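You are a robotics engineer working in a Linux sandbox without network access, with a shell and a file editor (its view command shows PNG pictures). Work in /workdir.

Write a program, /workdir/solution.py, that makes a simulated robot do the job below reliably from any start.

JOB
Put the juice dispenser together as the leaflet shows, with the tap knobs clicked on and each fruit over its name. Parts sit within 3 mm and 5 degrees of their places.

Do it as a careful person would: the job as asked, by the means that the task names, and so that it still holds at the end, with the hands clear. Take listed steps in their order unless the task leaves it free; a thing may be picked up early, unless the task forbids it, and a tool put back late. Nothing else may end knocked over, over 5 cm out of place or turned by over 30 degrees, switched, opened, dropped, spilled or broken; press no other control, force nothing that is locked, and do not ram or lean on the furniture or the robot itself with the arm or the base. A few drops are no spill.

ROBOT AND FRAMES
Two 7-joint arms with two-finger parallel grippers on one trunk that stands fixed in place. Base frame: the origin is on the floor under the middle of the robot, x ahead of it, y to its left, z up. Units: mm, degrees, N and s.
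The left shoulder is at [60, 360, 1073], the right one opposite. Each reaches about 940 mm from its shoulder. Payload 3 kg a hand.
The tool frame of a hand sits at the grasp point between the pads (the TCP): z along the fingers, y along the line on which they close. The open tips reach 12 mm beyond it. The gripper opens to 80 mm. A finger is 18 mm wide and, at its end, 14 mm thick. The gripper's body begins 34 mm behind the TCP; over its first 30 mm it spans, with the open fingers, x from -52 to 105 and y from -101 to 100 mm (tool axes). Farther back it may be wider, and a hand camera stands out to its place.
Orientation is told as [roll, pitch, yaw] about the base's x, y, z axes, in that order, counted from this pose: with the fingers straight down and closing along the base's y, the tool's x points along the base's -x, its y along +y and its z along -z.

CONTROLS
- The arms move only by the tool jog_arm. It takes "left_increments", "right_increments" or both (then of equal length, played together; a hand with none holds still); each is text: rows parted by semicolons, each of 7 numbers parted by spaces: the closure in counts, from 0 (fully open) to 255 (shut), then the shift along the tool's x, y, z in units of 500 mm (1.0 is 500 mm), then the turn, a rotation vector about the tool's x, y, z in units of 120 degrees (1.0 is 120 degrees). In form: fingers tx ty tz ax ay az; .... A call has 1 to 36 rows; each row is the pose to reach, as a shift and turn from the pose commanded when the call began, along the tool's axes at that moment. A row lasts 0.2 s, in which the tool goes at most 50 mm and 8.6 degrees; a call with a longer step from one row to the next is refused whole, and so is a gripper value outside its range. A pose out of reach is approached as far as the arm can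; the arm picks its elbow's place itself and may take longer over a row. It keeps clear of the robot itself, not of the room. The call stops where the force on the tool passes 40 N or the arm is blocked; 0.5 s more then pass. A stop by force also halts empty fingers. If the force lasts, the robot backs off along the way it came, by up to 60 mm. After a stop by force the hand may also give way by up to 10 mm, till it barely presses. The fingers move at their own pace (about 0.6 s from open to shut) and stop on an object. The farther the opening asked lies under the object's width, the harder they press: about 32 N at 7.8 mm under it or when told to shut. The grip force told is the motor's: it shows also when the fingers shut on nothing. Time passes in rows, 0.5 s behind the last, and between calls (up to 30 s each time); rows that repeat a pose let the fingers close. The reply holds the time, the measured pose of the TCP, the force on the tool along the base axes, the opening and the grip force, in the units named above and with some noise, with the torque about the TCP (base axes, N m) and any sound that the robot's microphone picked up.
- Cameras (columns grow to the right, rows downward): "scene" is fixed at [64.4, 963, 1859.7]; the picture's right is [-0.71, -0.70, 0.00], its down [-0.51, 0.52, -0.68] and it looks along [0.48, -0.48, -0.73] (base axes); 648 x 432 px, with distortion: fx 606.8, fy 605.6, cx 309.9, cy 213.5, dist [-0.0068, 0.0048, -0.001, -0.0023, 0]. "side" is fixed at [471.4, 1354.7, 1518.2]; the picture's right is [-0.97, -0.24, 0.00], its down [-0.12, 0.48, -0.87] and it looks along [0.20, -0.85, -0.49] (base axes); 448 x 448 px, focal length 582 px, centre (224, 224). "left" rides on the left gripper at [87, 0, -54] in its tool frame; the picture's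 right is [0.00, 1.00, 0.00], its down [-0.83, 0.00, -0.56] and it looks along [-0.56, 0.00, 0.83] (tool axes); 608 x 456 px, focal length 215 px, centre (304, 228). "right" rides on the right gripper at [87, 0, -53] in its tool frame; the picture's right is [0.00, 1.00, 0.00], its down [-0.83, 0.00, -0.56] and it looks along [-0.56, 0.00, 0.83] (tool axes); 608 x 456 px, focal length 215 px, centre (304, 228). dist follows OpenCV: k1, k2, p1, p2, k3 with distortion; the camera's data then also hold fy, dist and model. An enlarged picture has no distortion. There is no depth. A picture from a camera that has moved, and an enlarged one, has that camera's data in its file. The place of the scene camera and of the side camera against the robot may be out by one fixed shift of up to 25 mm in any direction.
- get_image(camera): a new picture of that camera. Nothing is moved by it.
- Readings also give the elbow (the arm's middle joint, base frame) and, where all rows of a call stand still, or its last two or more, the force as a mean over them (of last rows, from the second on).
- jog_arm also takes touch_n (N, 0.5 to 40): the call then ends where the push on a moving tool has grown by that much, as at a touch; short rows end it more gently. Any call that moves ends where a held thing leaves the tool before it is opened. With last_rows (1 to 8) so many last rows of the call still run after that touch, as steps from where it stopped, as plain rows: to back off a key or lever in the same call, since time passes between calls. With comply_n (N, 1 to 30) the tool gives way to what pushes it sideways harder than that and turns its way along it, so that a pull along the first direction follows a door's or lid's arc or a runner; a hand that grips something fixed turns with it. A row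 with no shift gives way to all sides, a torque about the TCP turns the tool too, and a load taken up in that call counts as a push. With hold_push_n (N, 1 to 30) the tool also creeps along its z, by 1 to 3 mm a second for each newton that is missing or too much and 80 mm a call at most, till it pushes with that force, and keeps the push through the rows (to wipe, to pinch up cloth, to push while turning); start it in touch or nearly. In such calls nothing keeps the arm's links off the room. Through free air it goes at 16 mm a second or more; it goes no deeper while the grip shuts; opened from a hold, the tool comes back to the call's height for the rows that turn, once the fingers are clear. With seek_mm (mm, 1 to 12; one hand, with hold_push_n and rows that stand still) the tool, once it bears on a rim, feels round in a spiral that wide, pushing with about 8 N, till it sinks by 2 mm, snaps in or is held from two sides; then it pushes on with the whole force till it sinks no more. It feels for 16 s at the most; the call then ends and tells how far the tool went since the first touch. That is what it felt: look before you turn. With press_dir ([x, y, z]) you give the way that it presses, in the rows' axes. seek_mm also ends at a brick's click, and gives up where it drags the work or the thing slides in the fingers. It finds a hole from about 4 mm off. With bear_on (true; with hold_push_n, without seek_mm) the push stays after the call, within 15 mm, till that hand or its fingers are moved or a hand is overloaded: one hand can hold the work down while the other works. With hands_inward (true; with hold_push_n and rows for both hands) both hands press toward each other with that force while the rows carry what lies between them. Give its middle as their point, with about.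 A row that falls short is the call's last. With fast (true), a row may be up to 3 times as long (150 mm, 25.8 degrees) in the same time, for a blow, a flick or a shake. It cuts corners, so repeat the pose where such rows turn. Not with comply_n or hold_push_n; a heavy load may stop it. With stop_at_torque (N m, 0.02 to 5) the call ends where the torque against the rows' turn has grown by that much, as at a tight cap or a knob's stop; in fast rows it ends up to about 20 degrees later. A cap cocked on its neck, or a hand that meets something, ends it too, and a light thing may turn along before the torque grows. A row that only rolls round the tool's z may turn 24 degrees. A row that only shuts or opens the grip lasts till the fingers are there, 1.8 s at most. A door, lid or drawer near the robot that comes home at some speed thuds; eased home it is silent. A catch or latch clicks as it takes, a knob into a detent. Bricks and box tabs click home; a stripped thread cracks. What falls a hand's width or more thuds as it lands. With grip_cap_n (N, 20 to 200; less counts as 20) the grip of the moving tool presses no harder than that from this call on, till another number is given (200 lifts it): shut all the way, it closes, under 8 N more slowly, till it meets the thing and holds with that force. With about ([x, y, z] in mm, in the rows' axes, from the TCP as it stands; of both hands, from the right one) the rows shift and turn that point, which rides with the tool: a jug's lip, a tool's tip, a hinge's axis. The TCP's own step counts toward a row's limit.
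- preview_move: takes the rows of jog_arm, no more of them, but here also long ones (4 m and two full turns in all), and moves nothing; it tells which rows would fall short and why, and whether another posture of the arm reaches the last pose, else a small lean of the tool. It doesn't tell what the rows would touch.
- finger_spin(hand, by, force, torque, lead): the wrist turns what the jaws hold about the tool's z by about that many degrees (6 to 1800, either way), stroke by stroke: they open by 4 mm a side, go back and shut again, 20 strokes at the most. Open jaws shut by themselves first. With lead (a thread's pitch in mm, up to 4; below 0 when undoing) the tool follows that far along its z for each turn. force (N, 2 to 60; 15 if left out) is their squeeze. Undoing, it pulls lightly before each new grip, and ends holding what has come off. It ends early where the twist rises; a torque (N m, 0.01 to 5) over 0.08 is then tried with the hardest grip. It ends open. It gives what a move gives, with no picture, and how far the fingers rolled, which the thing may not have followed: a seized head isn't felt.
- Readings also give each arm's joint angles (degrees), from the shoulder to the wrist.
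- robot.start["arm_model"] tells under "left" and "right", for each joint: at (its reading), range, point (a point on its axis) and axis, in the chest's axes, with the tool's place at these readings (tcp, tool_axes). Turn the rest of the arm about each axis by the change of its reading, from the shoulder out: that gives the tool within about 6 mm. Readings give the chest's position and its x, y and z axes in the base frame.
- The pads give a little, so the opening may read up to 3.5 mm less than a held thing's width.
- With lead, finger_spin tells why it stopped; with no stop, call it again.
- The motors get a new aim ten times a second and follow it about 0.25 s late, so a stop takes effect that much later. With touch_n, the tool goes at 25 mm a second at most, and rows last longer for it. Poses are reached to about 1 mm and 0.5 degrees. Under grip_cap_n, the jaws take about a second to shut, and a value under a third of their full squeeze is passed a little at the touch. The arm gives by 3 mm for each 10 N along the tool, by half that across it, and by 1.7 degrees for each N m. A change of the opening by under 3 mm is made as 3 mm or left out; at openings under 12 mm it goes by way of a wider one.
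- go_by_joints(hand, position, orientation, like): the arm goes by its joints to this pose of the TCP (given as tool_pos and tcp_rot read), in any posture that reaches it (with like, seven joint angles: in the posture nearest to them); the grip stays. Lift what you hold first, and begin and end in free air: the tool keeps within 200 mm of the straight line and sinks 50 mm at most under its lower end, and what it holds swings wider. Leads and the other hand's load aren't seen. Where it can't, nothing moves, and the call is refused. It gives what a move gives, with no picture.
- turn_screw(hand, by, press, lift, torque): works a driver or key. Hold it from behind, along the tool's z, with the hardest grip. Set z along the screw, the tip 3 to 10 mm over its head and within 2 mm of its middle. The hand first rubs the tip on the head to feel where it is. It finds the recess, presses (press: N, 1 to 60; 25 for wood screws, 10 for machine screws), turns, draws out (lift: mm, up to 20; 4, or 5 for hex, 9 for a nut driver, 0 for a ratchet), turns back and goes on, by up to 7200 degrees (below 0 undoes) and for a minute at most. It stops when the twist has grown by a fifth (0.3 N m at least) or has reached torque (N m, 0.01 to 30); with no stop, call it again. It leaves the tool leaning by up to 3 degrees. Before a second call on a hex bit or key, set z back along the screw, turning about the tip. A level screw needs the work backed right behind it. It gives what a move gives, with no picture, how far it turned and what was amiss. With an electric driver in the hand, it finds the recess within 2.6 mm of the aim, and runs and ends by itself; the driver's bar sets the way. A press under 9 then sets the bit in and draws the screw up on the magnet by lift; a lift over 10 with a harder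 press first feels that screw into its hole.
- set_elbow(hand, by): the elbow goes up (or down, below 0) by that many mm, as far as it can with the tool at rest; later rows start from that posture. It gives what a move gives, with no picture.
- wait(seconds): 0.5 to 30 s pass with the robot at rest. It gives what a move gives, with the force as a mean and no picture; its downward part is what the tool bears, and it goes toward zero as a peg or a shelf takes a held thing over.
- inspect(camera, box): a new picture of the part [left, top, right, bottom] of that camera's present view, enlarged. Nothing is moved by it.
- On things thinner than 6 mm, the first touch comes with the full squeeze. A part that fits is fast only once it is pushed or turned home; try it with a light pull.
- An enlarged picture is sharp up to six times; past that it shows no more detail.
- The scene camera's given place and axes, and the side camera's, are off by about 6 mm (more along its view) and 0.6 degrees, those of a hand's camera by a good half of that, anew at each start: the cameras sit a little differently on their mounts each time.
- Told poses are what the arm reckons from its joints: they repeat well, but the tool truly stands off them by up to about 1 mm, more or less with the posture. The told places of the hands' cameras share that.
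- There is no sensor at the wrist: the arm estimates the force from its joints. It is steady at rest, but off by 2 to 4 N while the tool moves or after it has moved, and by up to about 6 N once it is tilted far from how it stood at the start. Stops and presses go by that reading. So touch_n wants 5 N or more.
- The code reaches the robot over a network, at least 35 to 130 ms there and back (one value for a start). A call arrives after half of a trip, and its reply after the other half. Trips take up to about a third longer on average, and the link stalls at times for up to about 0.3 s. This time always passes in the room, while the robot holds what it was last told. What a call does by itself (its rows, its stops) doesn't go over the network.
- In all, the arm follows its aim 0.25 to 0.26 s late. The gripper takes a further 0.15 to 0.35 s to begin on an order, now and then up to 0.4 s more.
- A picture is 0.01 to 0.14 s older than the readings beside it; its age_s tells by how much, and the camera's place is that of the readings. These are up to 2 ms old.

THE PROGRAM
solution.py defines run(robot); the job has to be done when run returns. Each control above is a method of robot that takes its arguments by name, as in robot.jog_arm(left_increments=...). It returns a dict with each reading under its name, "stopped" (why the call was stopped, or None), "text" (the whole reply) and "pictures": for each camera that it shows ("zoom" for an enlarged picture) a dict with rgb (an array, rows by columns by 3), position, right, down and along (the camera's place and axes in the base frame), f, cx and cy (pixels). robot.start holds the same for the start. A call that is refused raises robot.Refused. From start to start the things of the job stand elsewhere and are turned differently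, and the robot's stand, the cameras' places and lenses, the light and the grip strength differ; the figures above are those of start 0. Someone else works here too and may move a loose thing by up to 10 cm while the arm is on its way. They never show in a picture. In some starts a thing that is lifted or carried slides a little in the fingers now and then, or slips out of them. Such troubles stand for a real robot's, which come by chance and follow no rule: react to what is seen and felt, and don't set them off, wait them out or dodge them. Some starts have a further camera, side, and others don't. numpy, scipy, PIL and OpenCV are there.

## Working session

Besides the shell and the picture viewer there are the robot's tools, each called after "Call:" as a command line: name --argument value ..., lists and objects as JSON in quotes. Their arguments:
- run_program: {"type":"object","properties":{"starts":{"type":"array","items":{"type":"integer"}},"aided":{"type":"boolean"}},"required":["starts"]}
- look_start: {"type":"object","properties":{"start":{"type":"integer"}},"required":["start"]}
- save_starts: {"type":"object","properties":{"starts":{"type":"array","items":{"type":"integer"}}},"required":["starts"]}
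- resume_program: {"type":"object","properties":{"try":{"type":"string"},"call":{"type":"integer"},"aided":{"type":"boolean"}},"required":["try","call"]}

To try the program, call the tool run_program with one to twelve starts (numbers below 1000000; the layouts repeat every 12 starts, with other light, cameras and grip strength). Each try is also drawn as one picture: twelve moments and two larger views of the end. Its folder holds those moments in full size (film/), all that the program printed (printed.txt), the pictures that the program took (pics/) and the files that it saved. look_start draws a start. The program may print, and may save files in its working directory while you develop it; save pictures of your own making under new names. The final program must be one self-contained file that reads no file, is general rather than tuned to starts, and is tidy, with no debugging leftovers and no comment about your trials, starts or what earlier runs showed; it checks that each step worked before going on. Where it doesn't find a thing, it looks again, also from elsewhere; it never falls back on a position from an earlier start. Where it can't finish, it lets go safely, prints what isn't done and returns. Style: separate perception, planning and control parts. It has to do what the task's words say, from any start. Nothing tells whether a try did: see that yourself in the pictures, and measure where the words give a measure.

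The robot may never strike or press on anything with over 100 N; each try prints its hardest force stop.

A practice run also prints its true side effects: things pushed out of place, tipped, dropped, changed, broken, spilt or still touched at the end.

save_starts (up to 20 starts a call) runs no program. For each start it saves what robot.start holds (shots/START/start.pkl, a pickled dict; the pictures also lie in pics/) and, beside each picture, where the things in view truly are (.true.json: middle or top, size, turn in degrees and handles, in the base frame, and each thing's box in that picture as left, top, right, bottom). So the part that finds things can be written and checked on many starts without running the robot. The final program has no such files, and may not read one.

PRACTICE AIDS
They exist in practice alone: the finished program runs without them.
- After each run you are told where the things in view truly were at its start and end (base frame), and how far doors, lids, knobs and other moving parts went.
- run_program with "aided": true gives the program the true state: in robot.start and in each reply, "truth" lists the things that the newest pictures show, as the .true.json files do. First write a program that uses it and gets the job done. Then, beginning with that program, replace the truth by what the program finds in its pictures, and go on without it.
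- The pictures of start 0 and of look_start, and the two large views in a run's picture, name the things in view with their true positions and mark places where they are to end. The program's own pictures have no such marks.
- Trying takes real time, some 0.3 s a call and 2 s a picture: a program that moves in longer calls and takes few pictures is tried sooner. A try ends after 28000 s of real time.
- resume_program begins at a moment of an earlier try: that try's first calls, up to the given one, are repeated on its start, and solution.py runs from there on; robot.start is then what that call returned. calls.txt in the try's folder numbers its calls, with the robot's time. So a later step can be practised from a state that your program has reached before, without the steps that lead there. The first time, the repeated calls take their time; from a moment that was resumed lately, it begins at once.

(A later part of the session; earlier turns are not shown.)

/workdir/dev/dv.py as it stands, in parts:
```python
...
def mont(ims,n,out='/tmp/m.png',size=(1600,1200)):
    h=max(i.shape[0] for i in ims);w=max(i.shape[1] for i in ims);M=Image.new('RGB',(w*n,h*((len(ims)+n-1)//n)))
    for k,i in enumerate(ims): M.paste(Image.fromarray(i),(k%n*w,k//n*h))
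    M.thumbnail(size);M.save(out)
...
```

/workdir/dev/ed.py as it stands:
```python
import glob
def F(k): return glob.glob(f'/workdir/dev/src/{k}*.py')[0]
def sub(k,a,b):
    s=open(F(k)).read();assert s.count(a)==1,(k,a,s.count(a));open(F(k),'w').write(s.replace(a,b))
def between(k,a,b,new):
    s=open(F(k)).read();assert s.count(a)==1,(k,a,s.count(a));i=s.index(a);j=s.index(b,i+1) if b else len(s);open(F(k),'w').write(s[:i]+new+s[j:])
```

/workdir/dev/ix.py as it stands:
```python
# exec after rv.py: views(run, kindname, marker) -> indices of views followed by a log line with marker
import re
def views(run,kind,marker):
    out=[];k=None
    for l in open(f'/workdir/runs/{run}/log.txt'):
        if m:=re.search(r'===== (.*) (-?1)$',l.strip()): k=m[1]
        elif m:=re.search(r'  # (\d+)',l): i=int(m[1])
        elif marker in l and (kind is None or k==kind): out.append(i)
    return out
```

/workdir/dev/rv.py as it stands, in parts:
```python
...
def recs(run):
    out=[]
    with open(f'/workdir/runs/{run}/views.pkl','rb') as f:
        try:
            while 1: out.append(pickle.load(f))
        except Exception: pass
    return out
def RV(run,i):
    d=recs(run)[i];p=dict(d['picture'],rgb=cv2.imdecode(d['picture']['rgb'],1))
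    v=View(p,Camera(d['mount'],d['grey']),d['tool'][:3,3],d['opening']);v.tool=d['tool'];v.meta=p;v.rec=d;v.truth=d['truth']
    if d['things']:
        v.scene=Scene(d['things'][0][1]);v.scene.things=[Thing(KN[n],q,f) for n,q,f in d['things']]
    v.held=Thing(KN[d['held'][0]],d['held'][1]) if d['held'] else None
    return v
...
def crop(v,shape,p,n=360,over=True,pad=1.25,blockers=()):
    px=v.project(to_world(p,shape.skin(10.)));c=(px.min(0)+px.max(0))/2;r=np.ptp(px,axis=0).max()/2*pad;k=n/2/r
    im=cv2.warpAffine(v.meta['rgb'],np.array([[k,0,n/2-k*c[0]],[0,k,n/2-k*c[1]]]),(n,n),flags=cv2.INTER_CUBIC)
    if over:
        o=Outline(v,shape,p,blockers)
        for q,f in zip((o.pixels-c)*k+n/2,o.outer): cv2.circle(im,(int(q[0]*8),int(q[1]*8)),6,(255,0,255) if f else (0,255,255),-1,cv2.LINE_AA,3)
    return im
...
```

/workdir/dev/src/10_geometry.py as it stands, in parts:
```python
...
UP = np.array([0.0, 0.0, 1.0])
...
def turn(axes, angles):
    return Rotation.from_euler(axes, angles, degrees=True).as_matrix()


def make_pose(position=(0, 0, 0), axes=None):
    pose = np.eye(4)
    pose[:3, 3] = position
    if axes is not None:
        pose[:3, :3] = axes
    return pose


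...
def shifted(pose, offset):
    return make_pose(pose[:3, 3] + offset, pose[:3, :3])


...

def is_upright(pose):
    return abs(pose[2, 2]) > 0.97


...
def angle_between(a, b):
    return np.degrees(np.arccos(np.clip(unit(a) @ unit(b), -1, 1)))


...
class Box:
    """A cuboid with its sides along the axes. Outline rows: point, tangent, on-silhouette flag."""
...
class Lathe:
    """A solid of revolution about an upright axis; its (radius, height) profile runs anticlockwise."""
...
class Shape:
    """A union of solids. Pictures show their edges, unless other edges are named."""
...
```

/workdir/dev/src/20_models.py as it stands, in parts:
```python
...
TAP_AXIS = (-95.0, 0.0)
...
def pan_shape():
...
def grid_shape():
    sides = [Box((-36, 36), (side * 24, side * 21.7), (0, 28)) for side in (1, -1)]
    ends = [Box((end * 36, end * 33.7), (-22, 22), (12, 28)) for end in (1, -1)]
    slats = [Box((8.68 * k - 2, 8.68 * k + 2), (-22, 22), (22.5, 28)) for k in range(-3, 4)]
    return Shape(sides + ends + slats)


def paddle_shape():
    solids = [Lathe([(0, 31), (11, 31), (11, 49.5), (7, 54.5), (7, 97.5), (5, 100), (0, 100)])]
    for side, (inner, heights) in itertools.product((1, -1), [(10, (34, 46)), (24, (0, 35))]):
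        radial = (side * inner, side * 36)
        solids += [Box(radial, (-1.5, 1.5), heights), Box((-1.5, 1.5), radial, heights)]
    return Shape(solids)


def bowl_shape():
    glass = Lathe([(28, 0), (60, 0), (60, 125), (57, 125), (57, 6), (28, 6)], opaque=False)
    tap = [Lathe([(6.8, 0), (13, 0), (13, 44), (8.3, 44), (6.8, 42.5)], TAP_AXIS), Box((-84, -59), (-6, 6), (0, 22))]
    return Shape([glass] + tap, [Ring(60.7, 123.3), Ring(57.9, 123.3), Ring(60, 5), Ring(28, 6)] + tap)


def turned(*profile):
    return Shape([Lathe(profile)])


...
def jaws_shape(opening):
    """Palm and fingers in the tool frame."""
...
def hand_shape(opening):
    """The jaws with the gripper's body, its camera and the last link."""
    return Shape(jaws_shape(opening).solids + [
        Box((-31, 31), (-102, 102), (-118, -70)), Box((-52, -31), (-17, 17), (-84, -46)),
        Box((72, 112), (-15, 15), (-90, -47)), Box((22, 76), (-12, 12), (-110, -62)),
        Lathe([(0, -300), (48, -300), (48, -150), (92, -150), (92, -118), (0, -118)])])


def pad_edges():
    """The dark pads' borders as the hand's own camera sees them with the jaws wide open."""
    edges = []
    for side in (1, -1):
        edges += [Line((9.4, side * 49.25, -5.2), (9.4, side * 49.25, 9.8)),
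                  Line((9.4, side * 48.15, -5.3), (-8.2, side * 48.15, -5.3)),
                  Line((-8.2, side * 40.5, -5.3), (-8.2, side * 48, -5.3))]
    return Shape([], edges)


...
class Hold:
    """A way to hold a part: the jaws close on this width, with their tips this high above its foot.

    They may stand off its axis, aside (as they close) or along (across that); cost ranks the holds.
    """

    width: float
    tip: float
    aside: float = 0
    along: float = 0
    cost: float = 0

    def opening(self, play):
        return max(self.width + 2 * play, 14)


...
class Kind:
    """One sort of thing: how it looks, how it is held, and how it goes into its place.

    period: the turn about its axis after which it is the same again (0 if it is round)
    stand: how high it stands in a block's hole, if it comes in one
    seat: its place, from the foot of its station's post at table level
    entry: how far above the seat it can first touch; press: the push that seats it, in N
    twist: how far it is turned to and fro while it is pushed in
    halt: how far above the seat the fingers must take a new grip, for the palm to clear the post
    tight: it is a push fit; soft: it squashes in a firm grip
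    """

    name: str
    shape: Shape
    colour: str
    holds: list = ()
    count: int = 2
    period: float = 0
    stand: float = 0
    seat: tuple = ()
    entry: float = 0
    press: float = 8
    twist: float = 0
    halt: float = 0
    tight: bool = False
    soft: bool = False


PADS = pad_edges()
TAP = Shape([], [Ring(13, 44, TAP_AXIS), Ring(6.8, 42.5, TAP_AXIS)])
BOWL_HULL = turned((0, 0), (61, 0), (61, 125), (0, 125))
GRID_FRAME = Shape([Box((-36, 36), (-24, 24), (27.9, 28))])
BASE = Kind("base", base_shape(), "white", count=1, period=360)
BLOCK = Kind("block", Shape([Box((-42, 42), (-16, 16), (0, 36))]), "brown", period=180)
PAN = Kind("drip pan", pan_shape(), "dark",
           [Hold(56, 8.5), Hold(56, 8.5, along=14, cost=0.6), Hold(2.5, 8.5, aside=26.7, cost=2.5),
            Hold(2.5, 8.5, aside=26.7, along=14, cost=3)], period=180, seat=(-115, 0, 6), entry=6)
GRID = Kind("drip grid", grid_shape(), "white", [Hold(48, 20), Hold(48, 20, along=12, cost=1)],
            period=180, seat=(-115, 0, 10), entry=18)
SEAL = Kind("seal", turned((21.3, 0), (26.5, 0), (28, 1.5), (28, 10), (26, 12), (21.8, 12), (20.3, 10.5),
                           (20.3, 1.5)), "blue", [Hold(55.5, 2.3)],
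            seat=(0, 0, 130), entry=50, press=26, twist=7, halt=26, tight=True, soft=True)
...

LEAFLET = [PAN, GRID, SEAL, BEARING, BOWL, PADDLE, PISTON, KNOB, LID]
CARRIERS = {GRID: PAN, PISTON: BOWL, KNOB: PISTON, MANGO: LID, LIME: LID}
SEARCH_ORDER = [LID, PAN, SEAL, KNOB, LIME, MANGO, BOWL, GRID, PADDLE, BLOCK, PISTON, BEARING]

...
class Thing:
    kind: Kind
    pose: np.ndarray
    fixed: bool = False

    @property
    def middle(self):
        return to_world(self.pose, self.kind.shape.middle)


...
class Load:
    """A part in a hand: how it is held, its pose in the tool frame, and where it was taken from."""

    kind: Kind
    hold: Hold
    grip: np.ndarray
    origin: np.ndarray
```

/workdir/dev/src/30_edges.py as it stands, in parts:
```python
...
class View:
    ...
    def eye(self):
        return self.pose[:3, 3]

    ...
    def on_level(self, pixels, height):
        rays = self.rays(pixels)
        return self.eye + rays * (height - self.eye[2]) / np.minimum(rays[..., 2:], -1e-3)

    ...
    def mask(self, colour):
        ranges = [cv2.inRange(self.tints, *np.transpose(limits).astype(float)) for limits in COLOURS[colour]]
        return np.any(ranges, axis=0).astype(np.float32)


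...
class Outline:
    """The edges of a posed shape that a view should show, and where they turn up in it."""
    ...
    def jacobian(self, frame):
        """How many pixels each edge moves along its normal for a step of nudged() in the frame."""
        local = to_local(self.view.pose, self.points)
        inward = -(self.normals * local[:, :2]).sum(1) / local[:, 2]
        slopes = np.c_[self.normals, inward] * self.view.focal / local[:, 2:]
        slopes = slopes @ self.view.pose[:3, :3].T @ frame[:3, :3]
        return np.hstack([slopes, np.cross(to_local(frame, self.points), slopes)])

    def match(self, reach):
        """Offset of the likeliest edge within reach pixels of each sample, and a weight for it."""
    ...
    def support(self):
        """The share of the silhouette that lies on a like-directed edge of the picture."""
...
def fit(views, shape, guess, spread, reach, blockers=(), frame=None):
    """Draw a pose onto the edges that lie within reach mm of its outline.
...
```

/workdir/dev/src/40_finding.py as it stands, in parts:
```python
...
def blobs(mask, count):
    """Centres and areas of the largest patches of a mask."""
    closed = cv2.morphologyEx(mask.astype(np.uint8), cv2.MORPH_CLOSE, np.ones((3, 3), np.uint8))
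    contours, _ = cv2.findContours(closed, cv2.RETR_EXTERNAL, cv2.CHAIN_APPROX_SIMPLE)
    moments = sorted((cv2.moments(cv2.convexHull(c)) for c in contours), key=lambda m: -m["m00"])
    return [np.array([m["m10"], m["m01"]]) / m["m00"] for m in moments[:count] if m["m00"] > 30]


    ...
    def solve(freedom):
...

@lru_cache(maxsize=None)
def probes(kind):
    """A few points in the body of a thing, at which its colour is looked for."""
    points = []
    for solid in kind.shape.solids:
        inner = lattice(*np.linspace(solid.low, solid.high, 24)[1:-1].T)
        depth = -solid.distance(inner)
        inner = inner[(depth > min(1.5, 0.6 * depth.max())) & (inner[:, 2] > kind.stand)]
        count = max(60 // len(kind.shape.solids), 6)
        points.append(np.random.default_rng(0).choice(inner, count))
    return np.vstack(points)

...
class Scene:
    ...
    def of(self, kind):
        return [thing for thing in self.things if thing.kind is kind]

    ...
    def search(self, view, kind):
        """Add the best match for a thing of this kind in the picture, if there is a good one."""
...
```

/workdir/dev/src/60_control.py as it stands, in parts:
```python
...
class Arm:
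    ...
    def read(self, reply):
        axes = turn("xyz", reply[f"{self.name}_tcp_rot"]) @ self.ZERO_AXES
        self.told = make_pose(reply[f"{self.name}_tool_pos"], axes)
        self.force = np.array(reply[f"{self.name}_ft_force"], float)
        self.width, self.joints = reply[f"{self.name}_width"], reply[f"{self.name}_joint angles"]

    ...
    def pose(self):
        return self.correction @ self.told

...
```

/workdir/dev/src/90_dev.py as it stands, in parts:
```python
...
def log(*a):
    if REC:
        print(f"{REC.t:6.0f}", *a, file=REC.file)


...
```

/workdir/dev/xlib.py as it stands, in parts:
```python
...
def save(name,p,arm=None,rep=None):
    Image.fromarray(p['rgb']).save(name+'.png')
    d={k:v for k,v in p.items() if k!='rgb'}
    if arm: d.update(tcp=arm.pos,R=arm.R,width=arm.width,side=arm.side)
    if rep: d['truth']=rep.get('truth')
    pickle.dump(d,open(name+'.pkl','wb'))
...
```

View /tmp/m.png

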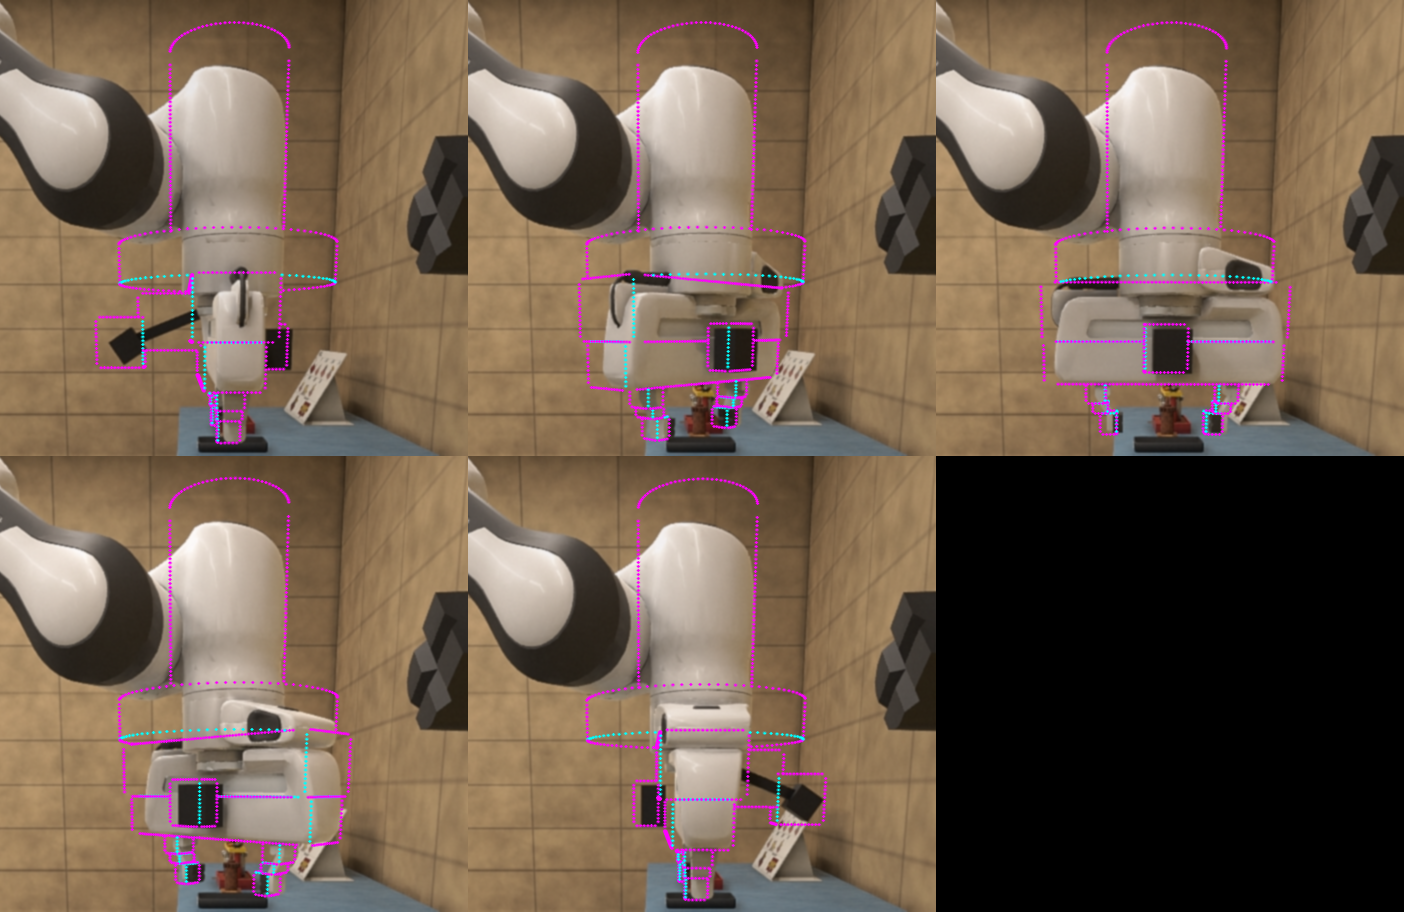

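```bash
cd /workdir && cat > /tmp/v.py <<'E'
import re,glob
for f in sorted(glob.glob('/workdir/runs/022*/log.txt')):
    D={}
    for l in open(f):
        if m:=re.search(r'===== (.*)$',l.strip()): k=m[1];D[k]={}
        elif D and k.startswith('drip'):
            v=[x.split() for x in re.findall(r'\[(.*?)\]',l)]
            for key,j in(('base drift',0),('   drift',0),('in hand',2),('above',1),('left d',0)):
                if key in l and len(v)>j: D[k][key.strip()[:2]]=float(v[j][0])
    print(f.split('/')[3][-2:],' || '.join(' | '.join(' '.join(f'{a}{b:+.1f}' for a,b in D[f'drip {p} {s}'].items() if not(p=='pan' and a=='dr')) for p in('pan','grid')) for s in(1,-1)))
E
python3 /tmp/v.py; cat start0/pics/000_left.json | head -c 600
```

```text
12 in-0.3 ba+0.3 ab-0.5 le+1.5 | in-0.3 ba+0.4 dr+1.6 ab+1.5 le+4.5 || in-0.5 ba+1.2 ab+0.9 le+0.9 | in-0.2 ba+0.7 dr+1.2 ab+0.9 le+1.9
13 in-0.4 ba+0.2 ab+0.3 le+0.3 | in+0.7 ba-0.4 dr-0.5 ab-0.7 le+1.3 || in-0.3 ba+0.1 ab+0.2 le+1.2 | in-0.7 ba-0.4 dr+0.4 ab+1.2 le+2.2
14 in-0.9 ba-0.5 ab-0.4 le+1.6 | in-0.8 ba+0.1 dr-0.1 ab-0.4 le+1.6 || in+0.6 ba-0.3 ab+0.7 le+1.7 | in-0.3 ba-0.6 dr+0.8 ab+0.7 le+1.7
15 in+0.4 ba-0.5 ab-0.1 le+0.9 | in+0.6 ba-0.8 dr-0.1 ab+0.9 le+0.9 || in-0.1 ba-0.1 ab+0.7 le+1.7 | in-0.8 ba-0.1 dr+1.6 ab+0.7 le+1.7
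16 in-0.5 ba+0.9 ab+0.8 le+1.8 | in-0.2 ba+0.4 dr+1.2 ab+0.8 le+3.8 || in+0.0 ba-0.1 ab+0.4 le+0.4 | in+0.6 ba-0.4 dr+0.1 ab+1.4 le+2.4
17 in+0.1 ba-0.5 ab-0.2 le+0.8 | in-1.0 ba-0.8 dr-0.4 ab-2.2 le-1.2 || in-0.2 ba-0.9 ab-1.0 le-1.0 | in+0.4 ba-0.7 dr-1.7 ab-2.0 le-1.0
18 in+0.7 ba-0.2 ab-0.4 le-0.4 | in+0.4 ba-0.4 dr-1.3 ab-0.4 le-0.4 || in-0.5 ba-0.0 ab-0.3 le-0.3 | in+0.1 ba+0.1 dr-0.8 ab+0.7 le+1.7
19 in-0.3 ba+0.3 ab+1.2 le+2.2 | in+0.3 ba+0.1 dr+2.1 ab+2.2 le+3.2 || in-0.8 ba+0.3 ab-1.1 le-0.1 | in-0.4 ba+0.1 dr+0.7 ab-0.1 le+0.9
20 in+0.0 ba+0.3 ab+0.8 le+0.8 | in+0.6 ba+0.0 dr+0.1 ab+0.8 le+1.8 || in+0.5 ba-1.3 ab-0.5 le-0.5 | in+0.4 ba-1.1 dr-1.8 ab-1.5 le+0.5
21 in+0.1 ba-0.6 ab-0.6 le-0.6 | in-0.7 ba-0.1 dr+0.7 ab+0.4 le+1.4 || in-0.3 ba-0.1 ab+0.2 le+2.2 | in+0.4 ba+0.1 dr+1.6 ab+2.2 le+3.2
22 in-0.1 ba+0.1 ab+0.3 le+1.3 | in+0.5 ba-0.3 dr+0.3 ab+0.3 le+2.3 || in+0.2 ba-0.3 ab-0.3 le-0.3 | in+0.7 ba-0.0 dr-0.6 ab-0.3 le+0.7
23 in+0.0 ba+0.4 ab+1.2 le+2.2 | in-0.2 ba-0.3 dr+1.2 ab+1.2 le+1.2 || in+0.0 ba-0.2 ab-0.4 le-0.4 | 
{"position": [529.7, 235.7, 1217.8], "right": [0.0026, 1.0, -0.0004], "down": [0.8271, -0.0019, 0.5622], "along": [0.5622, -0.0018, -0.8271], "f": 214.6, "cx": 304.0, "cy": 228.0, "age_s": 0.017}
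```

```bash
cd /workdir && cat > /tmp/v.py <<'E'
import re,glob,numpy as np,collections
D=collections.defaultdict(list)
for f in sorted(glob.glob('/workdir/runs/022*/log.txt')):
    for l in open(f):
        if m:=re.search(r'===== (.*) -?1$',l.strip()): k=m[1]
        elif '  seat [' in l:
            g,s=[np.array(x.split(),float) for x in re.findall(r'\[(.*?)\]',l)]
            lo=np.where(g<=3,s,0);hi=np.where(g>3,s,0)
            D[k].append('%.0f'%(100*lo.max())+('(%.1f)/%.0f'%(g[lo.argmax()],100*hi.max()) if len(g)>2 else ''))
for k,v in D.items(): print(k,*v)
exec(open('/workdir/dev/rv.py').read())
for run,n in(('022_start18','bowl'),('022_start15','topper'),('022_start12','topper')):
    print([{k:t[k] for k in t if k in('name','centre','tilt','yaw','size','foot_top_z')} for t in recs(run)[-1]['truth'] if t['name'].endswith(n)])
print(recs(run)[-1]['truth'][0])
E
python3 /tmp/v.py; for s in 12 15 18; do grep -E "TROUBLE|survey|  #" runs/022_start$s/log.txt | tail -42 | tr -s ' ' | awk '/TROUBLE/{f=1}f' | head -7 | cut -c1-70 | tr '\n' ';'; echo; done
```

```text
drip pan 87 86 98 94 88 97 93 96 90 98 84 99 98 93 86 90 85 99 99 97 90 99 89 98
drip grid 88 95 95 94 95 90 95 95 94 94 90 98 98 95 94 94 95 96 96 93 92 91 94
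seal 94(-0.0)/69 90(0.1)/66 93(-0.4)/58 97(-0.0)/66 95(-0.4)/64 96(-0.0)/74 97(-0.3)/67 91(0.2)/56 95(1.2)/66 97(0.0)/57 96(-0.7)/74 86(0.0)/68 97(-0.2)/69 90(-0.4)/51 97(-0.0)/68 99(-0.0)/56 96(-0.1)/64 88(1.4)/52 95(-0.1)/65 88(-0.0)/63 95(-0.5)/66 93(0.3)/76
bearing 95(-0.0)/30 96(-0.6)/56 91(-0.1)/34 94(0.2)/35 94(-0.0)/27 96(0.3)/43 93(0.1)/36 94(-1.1)/53 95(0.3)/43 93(-0.0)/36 93(-0.3)/38 94(0.0)/57 94(-0.0)/29 91(-0.1)/50 94(0.0)/35 93(-0.9)/75 96(-0.0)/38 94(0.2)/37 95(0.0)/34 89(-0.0)/34 95(0.0)/35 95(-0.5)/44
bowl 73 71 76 77 78 72 79 73 80 80 73 77 74 80 87 75 69 78 77 79 77
paddle 75 84 82 81 77 83 83 80 81 81 76 82 84 83 85 82 80 82 82 83
piston 69(-0.0)/37 82(0.6)/50 81(0.0)/42 81(0.0)/44 85(0.0)/66 81(0.5)/51 76(0.6)/38 82(1.1)/49 84(0.0)/51 78(-0.4)/46 84(0.0)/41 74(1.5)/45 84(0.6)/48 81(0.4)/49 84(0.6)/47 81(-0.2)/47 88(1.0)/75 79(-0.1)/42 76(0.3)/44 89(0.0)/50
knob 97(0.7)/44 96(0.0)/65 95(0.0)/44 96(0.6)/47 98(0.1)/43 97(1.3)/55 98(0.7)/47 97(1.3)/48 96(0.5)/62 85(0.0)/20 97(0.1)/43 97(0.9)/36 96(0.6)/49 97(0.1)/55 96(1.0)/34 98(1.1)/47 95(0.1)/30 96(0.8)/45
lid 89 79 88 77 94 82 96 83 87 88 89 92 95 95 81 79
mango 100 77 88 76 100 93 100
lime 100 100 98 99 87 80
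[{'name': 'dispenser bowl', 'centre': [751.0, 172.0, 932.0], 'size': [119.0, 167.0, 125.0], 'yaw': -90.0, 'tilt': 0, 'foot_top_z': [870.0, 995.0]}, {'name': 'dispenser bowl', 'centre': [1004.0, -144.0, 788.0], 'size': [119.0, 167.0, 125.0], 'yaw': 116.0, 'tilt': 90, 'foot_top_z': [695.0, 882.0]}]
[{'name': 'mango topper', 'centre': [694.0, -415.0, 758.0], 'size': [36.0, 36.0, 59.0], 'yaw': 56.0, 'tilt': 98, 'foot_top_z': [731.0, 785.0]}]
[{'name': 'mango topper', 'centre': [775.0, 172.0, 1032.0], 'size': [36.0, 36.0, 59.0], 'yaw': -75.0, 'tilt': 0, 'foot_top_z': [1003.0, 1062.0]}]
{'name': 'drip pan', 'centre': [663.0, 171.0, 757.0], 'size': [56.0, 80.0, 22.0], 'yaw': -90.0, 'tilt': 0, 'foot_top_z': [746.0, 768.0]}
 1130 TROUBLE things have been moved; 1134 # 133; 1134 survey [646. 333. 740.] missing ['lime']; 1136 # 134; 1136 survey [645. 320. 740.] missing ['lime']; 1138 # 135; 1138 survey [665. 439. 740.] missing ['lime'];
 1128 TROUBLE things have been moved; 1141 # 132; 1141 survey [ 718. -408. 740.] missing ['mango']; 1143 # 133; 1143 survey [ 666. -400. 740.] missing ['mango']; 1145 # 134; 1145 survey [ 831. -379. 740.] missing [];
 604 TROUBLE it slipped out of the fingers; 609 # 66; 609 survey [ 861. -191. 740.] missing ['bowl']; 611 # 67; 611 survey [ 829. -240. 740.] missing ['bowl']; 614 # 68; 614 survey [ 854. -120. 740.] missing ['bowl'];
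```

```bash
cd /workdir && python3 dev/rv.py 022_start12 133 022_start15 132 022_start18 66 68 raw && python3 -c "
from PIL import Image
i=Image.open('/tmp/m.png');i.thumbnail((1000,750));i.save('/tmp/m.png')"
```

```text
(no output)
```

View /tmp/m.png

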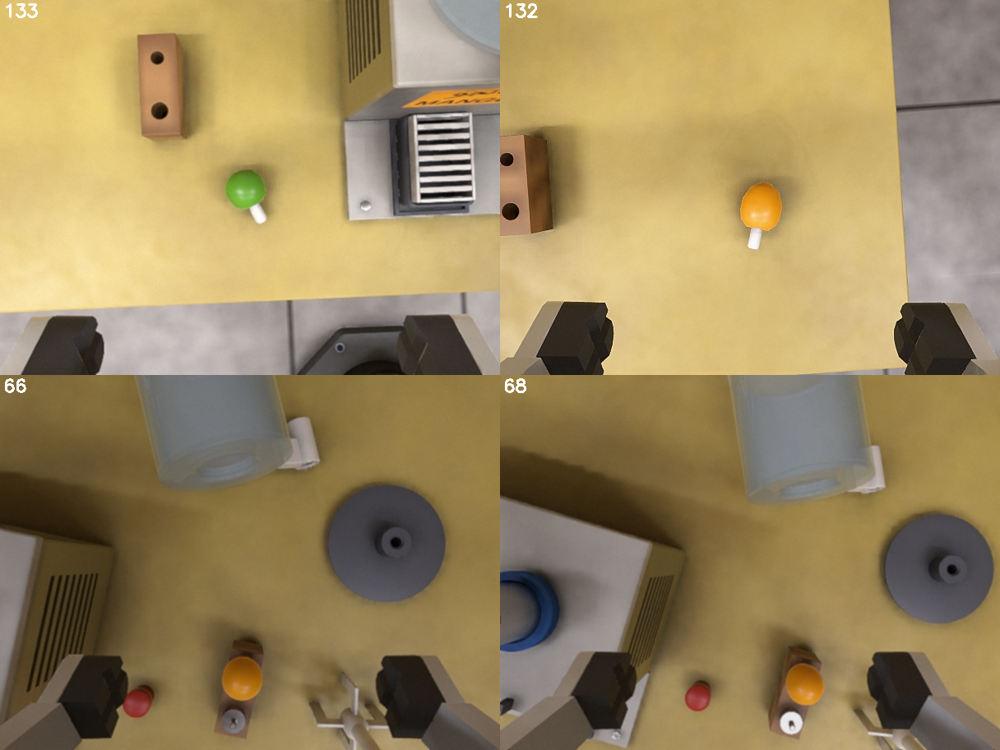

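```bash
cd /workdir && cp -r dev/src dev/src_022 && cat > /tmp/e.py <<'E'
exec(open('/workdir/dev/ed.py').read())
# ---------------- geometry
sub('10','''def is_upright(pose):
    return abs(pose[2, 2]) > 0.97
''','''def tilt(pose):
    return angle_between(pose[:3, 2], UP)
''')
sub('10','''    @lru_cache(maxsize=None)
    def skin(self, spacing):
        return np.vstack([s.skin(spacing) for s in self.solids])
''','''    @lru_cache(maxsize=None)
    def skin(self, spacing):
        return np.vstack([s.skin(spacing) for s in self.solids])

    def heights(self, pose):
        return self.skin(self.span / 12) @ pose[2, :3] + pose[2, 3]

    def resting(self, pose, level):
        """The pose raised or lowered until the shape touches a level."""
        return shifted(pose, (level - self.heights(pose).min()) * UP)
''')
# ---------------- models
between('20','''    return Shape(jaws_shape(opening).solids + [''','def pad_edges','''    return Shape(jaws_shape(opening).solids + [
        Box((-24, 24), (-102, 102), (-116, -70)), Box((-52, -22), (-17, 17), (-84, -46)),
        Box((-32, 32), (-35, 35), (-105, -70)), Box((-38, 38), (-92, 92), (-148, -105)),
        Box((74, 106), (-14, 14), (-81, -57)), Box((80, 98), (-14, 14), (-57, -48)),
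        Box((22, 76), (-8, 8), (-95, -66)), Lathe([(0, -270), (48, -270), (48, -105), (0, -105)])])


''')
between('20','''    They may stand off its axis, aside''','    def opening(','''    They close at the angle spin to the part's x axis (None: any), and may stand off its axis,
    aside (as they close) or along (across that). The cost ranks the holds.
    """

    width: float
    tip: float
    spin: float = None
    aside: float = 0
    along: float = 0
    cost: float = 0

''')
between('20','''    period: the turn about its axis''','PADS = pad_edges()','''    period: the turn about its axis after which it is the same again (0 if it is round)
    stand: how high it stands in a block's hole, if it comes in one
    lies: the ways in which it can lie toppled, each as a turn about its axis and a tilt
    seat: its place, from the foot of its station's post at table level
    entry: how far above the seat it can first touch; lead: how far off its way it still slides in
    tight: over how much of the way it is a push fit; press: the push that seats it, in N
    twist: how far it is turned to and fro while it is pushed in
    halt: how far above the seat the fingers must take a new grip, for the palm to clear the post
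    soft: it squashes in a firm grip; two_way: either end may be up
    """

    name: str
    shape: Shape
    colour: str
    holds: list = ()
    count: int = 2
    period: float = 0
    stand: float = 0
    lies: list = ()
    seat: tuple = ()
    entry: float = 0
    lead: float = 1.3
    tight: float = 0
    press: float = 8
    twist: float = 0
    halt: float = 0
    soft: bool = False
    two_way: bool = False

    @cached_property
    def rests(self):
        """Its poses at rest on a level top, with its middle over the origin."""
        standing = [] if self.stand else [(0, 0)]
        poses = [make_pose(axes=turn("zy", angles)) @ make_pose(-self.shape.middle) for angles in [*standing, *self.lies]]
        return [self.shape.resting(pose, 0) for pose in poses]


''')
between('20','PAN = Kind(','LEAFLET = ','''BOX_LIES = [(0, 90), (90, 90), (0, 180)]
PAN = Kind("drip pan", pan_shape(), "dark",
           [Hold(56, 8.5, 90), Hold(56, 8.5, 90, along=14, cost=0.6), Hold(56, 8.5, 90, along=27, cost=5),
            Hold(2.5, 8.5, 90, aside=26.7, cost=2.5), Hold(2.5, 8.5, 90, aside=26.7, along=14, cost=3),
            Hold(2.5, 8.5, 0, aside=38.6, cost=5)],
           period=180, lies=BOX_LIES, seat=(-115, 0, 6), entry=6)
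GRID = Kind("drip grid", grid_shape(), "white",
            [Hold(48, 20, 90), Hold(48, 20, 90, along=12, cost=1), Hold(48, 12, 90, along=24, cost=5),
             Hold(72, 20, 0, cost=5), Hold(72, 12, 0, along=12, cost=5)],
            period=180, lies=BOX_LIES, seat=(-115, 0, 10), entry=18)
SEAL = Kind("seal", turned((21.3, 0), (26.5, 0), (28, 1.5), (28, 10), (26, 12), (21.8, 12), (20.3, 10.5),
                           (20.3, 1.5)), "blue", [Hold(55.5, 2.3)],
            seat=(0, 0, 130), entry=50, tight=50, press=26, twist=7, halt=26, soft=True, two_way=True)
BEARING = Kind("bearing", turned((4.3, 0), (6.2, 0), (7, 0.8), (7, 14.7), (6, 16), (4.3, 16), (3.2, 14.8),
                                 (3.2, 1.2)), "black", [Hold(13.5, 2.5), Hold(13.5, 7.5, cost=1.5)],
               lies=[(0, 90)], seat=(0, 0, 180), entry=17, tight=15, press=28, twist=15, two_way=True)
BOWL = Kind("bowl", bowl_shape(), "clear", [Hold(3, 103, aside=58.3)],
            period=360, lies=[(119.7, 90), (-119.7, 90)], seat=(0, 0, 130), entry=13, press=12)
PADDLE = Kind("paddle", paddle_shape(), "white", [Hold(13.5, 81), Hold(13.5, 87, cost=1.5), Hold(13.5, 58)],
              period=90, lies=[(45, 90), (45, 110)], seat=(0, 0, 149), entry=16, twist=5)
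PISTON = Kind("piston", turned((0, 0), (5, 0), (6.6, 2), (6.6, 34), (11, 34), (11, 44.5), (3, 44.5), (3, 53.5),
                               (1.8, 55), (0, 55)), "steel", [Hold(21.5, 35.3)],
              stand=2, lies=[(0, 82.2)], seat=(*TAP_AXIS, 140.7), entry=34, tight=32, press=10, twist=22)
KNOB = Kind("knob", turned((0, 0), (12, 0), (12, 11), (14, 13), (14, 21.2), (9.3, 25.3), (0, 25.5)), "red",
            [Hold(27.5, 6), Hold(27.5, 11, cost=1)],
            lies=[(0, 86), (0, 180)], seat=(*TAP_AXIS, 186), entry=10, tight=3.5, press=30, twist=7)
LID = Kind("lid", turned((0, 0), (52, 0), (56, 7), (62, 7), (62, 10), (15, 13), (15, 33), (7.3, 33), (5.35, 31),
                         (5.35, 15), (0, 15)), "dark", [Hold(29.5, 15), Hold(29.5, 20, cost=1)],
           seat=(0, 0, 248), entry=7, lead=2.5)
LIME = Kind("lime", turned((0, 0), (5, 0), (5, 18), (10, 18), (16.5, 24), (17.6, 36), (13.2, 45.3), (5, 50),
                           (0, 51)), "green", [Hold(34.5, 21)], count=1, stand=18,
            lies=[(0, 70), (0, 95)], seat=(0, 0, 263), entry=18, lead=2.5, twist=5)
MANGO = Kind("mango", turned((0, 0), (5, 0), (5, 18), (10, 18), (16.5, 25), (18.2, 39), (14, 52), (5, 58.5),
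                             (0, 59)), "orange", [Hold(36, 24)], count=1, stand=18,
             lies=[(0, 72), (0, 98)], seat=(0, 0, 263), entry=18, lead=2.5, twist=5)

''')
sub('20','''    pose: np.ndarray
    fixed: bool = False
''','''    pose: np.ndarray
    fixed: bool = False
    last_view: object = None
''')
sub('20','''its pose in the tool frame, and where it was taken from."""''','''its pose in the tool frame, and the stance it was taken at."""''')
sub('20','''SEARCH_ORDER =''','''FRUITS, SLIDING = (MANGO, LIME), (PAN, GRID)
SEARCH_ORDER =''')
E
python3 /tmp/e.py; cat > /tmp/v.py <<'E'
exec(open('/workdir/dev/rv.py').read());exec(open('/workdir/dev/ix.py').read())
ims=[]
for run,i,k,xy in(('022_start12',133,LIME,None),('022_start12',134,LIME,None),('022_start15',132,MANGO,None),('022_start15',134,MANGO,None)):
    v=RV(run,i);c=blobs(v.mask(k.colour),1)[0];p=v.on_level(c,757.5);best=(0,)
    for pitch in(70,95):
      for yaw in range(0,360,20):
        g=make_pose(p,turn('zyz',[0,pitch,yaw]))@make_pose([0,0,-k.shape.high[2]/2-9]);q=fit([v],k.shape,g,[5,5,.5,10,10,10],4);best=max(best,(Outline(v,k.shape,q).support(),yaw,pitch,q),key=lambda b:b[0])
    print(best[:3],tilt(best[3]),k.shape.heights(best[3]).min());ims+=[crop(v,k.shape,best[3],330)]
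mont(ims,4,size=(1320,330))
E
python3 /tmp/v.py
```

```text
(np.float64(0.7868852459016393), 20, 95) 88.81951271868888 740.6952107295388
(np.float64(0.8064516129032258), 20, 95) 87.80492827518715 740.8990343335887
(np.float64(0.9420289855072463), 340, 70) 90.09218844252662 736.3098066682246
(np.float64(0.9692307692307692), 340, 70) 84.90382442348306 737.2721815511702
```

View /tmp/m.png

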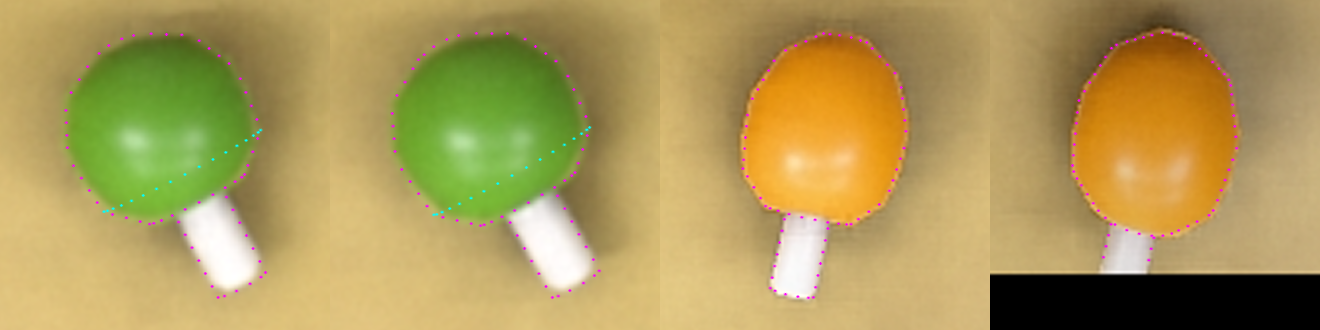

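```bash
cd /workdir && cat > /tmp/v.py <<'E'
exec(open('/workdir/dev/rv.py').read());exec(open('/workdir/dev/ix.py').read())
from scipy.optimize import minimize
def fr(a,c,zc):
    t=np.linspace(np.arcsin(max((18-zc)/c,-.95)),np.pi/2,13)
    return turned((0,0),(4,0),(5,1),(5,18),*zip(np.round(a*np.cos(t),3),zc+c*np.sin(t)))
for k,lying,x0 in((LIME,[('022_start12',133,20),('022_start12',134,20)],[17.3,18.5,32.5]),(MANGO,[('022_start15',132,340),('022_start15',134,340)],[18,24,35])):
    D=[]
    for run,i,yaw in lying:
        v=RV(run,i);c=blobs(v.mask(k.colour),1)[0];D.append((v,make_pose(v.on_level(c,757.7),turn('zyz',[0,95,yaw]))@make_pose([0,0,-35]),[5,5,.01,.1,.1,10]))
    for s in(12,13,14,15,16,17,19,21):
        run=f'022_start{s}';v=RV(run,views(run,k.name,'in hand')[0]);D.append((v,v.tool@v.held.pose,[.5,.5,.2,.01,.01,.01]))
        v=RV(run,views(run,k.name,'  track')[0]);D.append((v,[t for t in v.scene.of(k)][0].pose,[2,2,.01,.01,.01,.01]))
    x=np.array(x0,float)
    for it in range(4):
        sh=fr(*x);P=[fit([v],sh,g,sp,2.5) for v,g,sp in D]
        def res(x):
            sh=fr(*x);e=0
            for (v,g,sp),p in zip(D,P):
                o=Outline(v,sh,p);off,w=o.match(int(1.2*o.scale)+2);w=w*o.outer;J=o.jacobian(make_pose(p[:3,3]))[:,:2]
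                off=off-J@np.linalg.solve(J.T@(w[:,None]*J),J.T@(w*off));e+=(w*np.minimum(abs(off/o.scale),.8)**2).sum()/w.sum()
            return e/len(D)
        r=minimize(res,x,method='Nelder-Mead',options=dict(maxfev=45,initial_simplex=x+np.vstack([np.zeros(3),np.eye(3)*.5])));x=r.x;print(k.name,x,r.fun**.5)
    print([round(Outline(v,fr(*x),p).support(),2).item() for (v,g,sp),p in zip(D,P)])
E
time python3 /tmp/v.py
```

```text
Traceback (most recent call last):
  File "/tmp/v.py", line 11, in <module>
    run=f'022_start{s}';v=RV(run,views(run,k.name,'in hand')[0]);D.append((v,v.tool@v.held.pose,[.5,.5,.2,.01,.01,.01]))
                                 ~~~~~~~~~~~~~~~~~~~~~~~~~~~^^^
IndexError: list index out of range

real	0m0.747s
user	0m0.390s
sys	0m0.259s
```

```bash
cd /workdir && sed -i 's/for s in(12,13,14,15,16,17,19,21)/for s in(12,13,14,16,17,19,21)/' /tmp/v.py && time python3 /tmp/v.py
```

```text
lime [17.63 18.87 32.54] 0.28776037244615144
lime [17.61 19.09 32.64] 0.28720694592837703
lime [17.61 19.13 32.71] 0.29011345298514957
lime [17.6  19.15 32.72] 0.2914184542878476
[0.69, 0.62, 0.93, 1.0, 0.9, 0.99, 0.87, 1.0, 0.92, 1.0, 0.91, 0.96, 0.94, 0.98, 0.95, 1.0]
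mango [18.38 22.47 36.05] 0.2550422606468477
mango [18.35 22.43 36.4 ] 0.23759338073736555
mango [18.35 22.63 36.47] 0.23822014792448357
mango [18.36 22.58 36.43] 0.2365156227954604
[0.89, 1.0, 0.99, 1.0, 0.86, 0.99, 0.86, 1.0, 0.9, 0.93, 0.99, 1.0, 0.75, 1.0, 0.99, 1.0]
real	0m24.986s
user	0m24.268s
sys	0m0.578s
```

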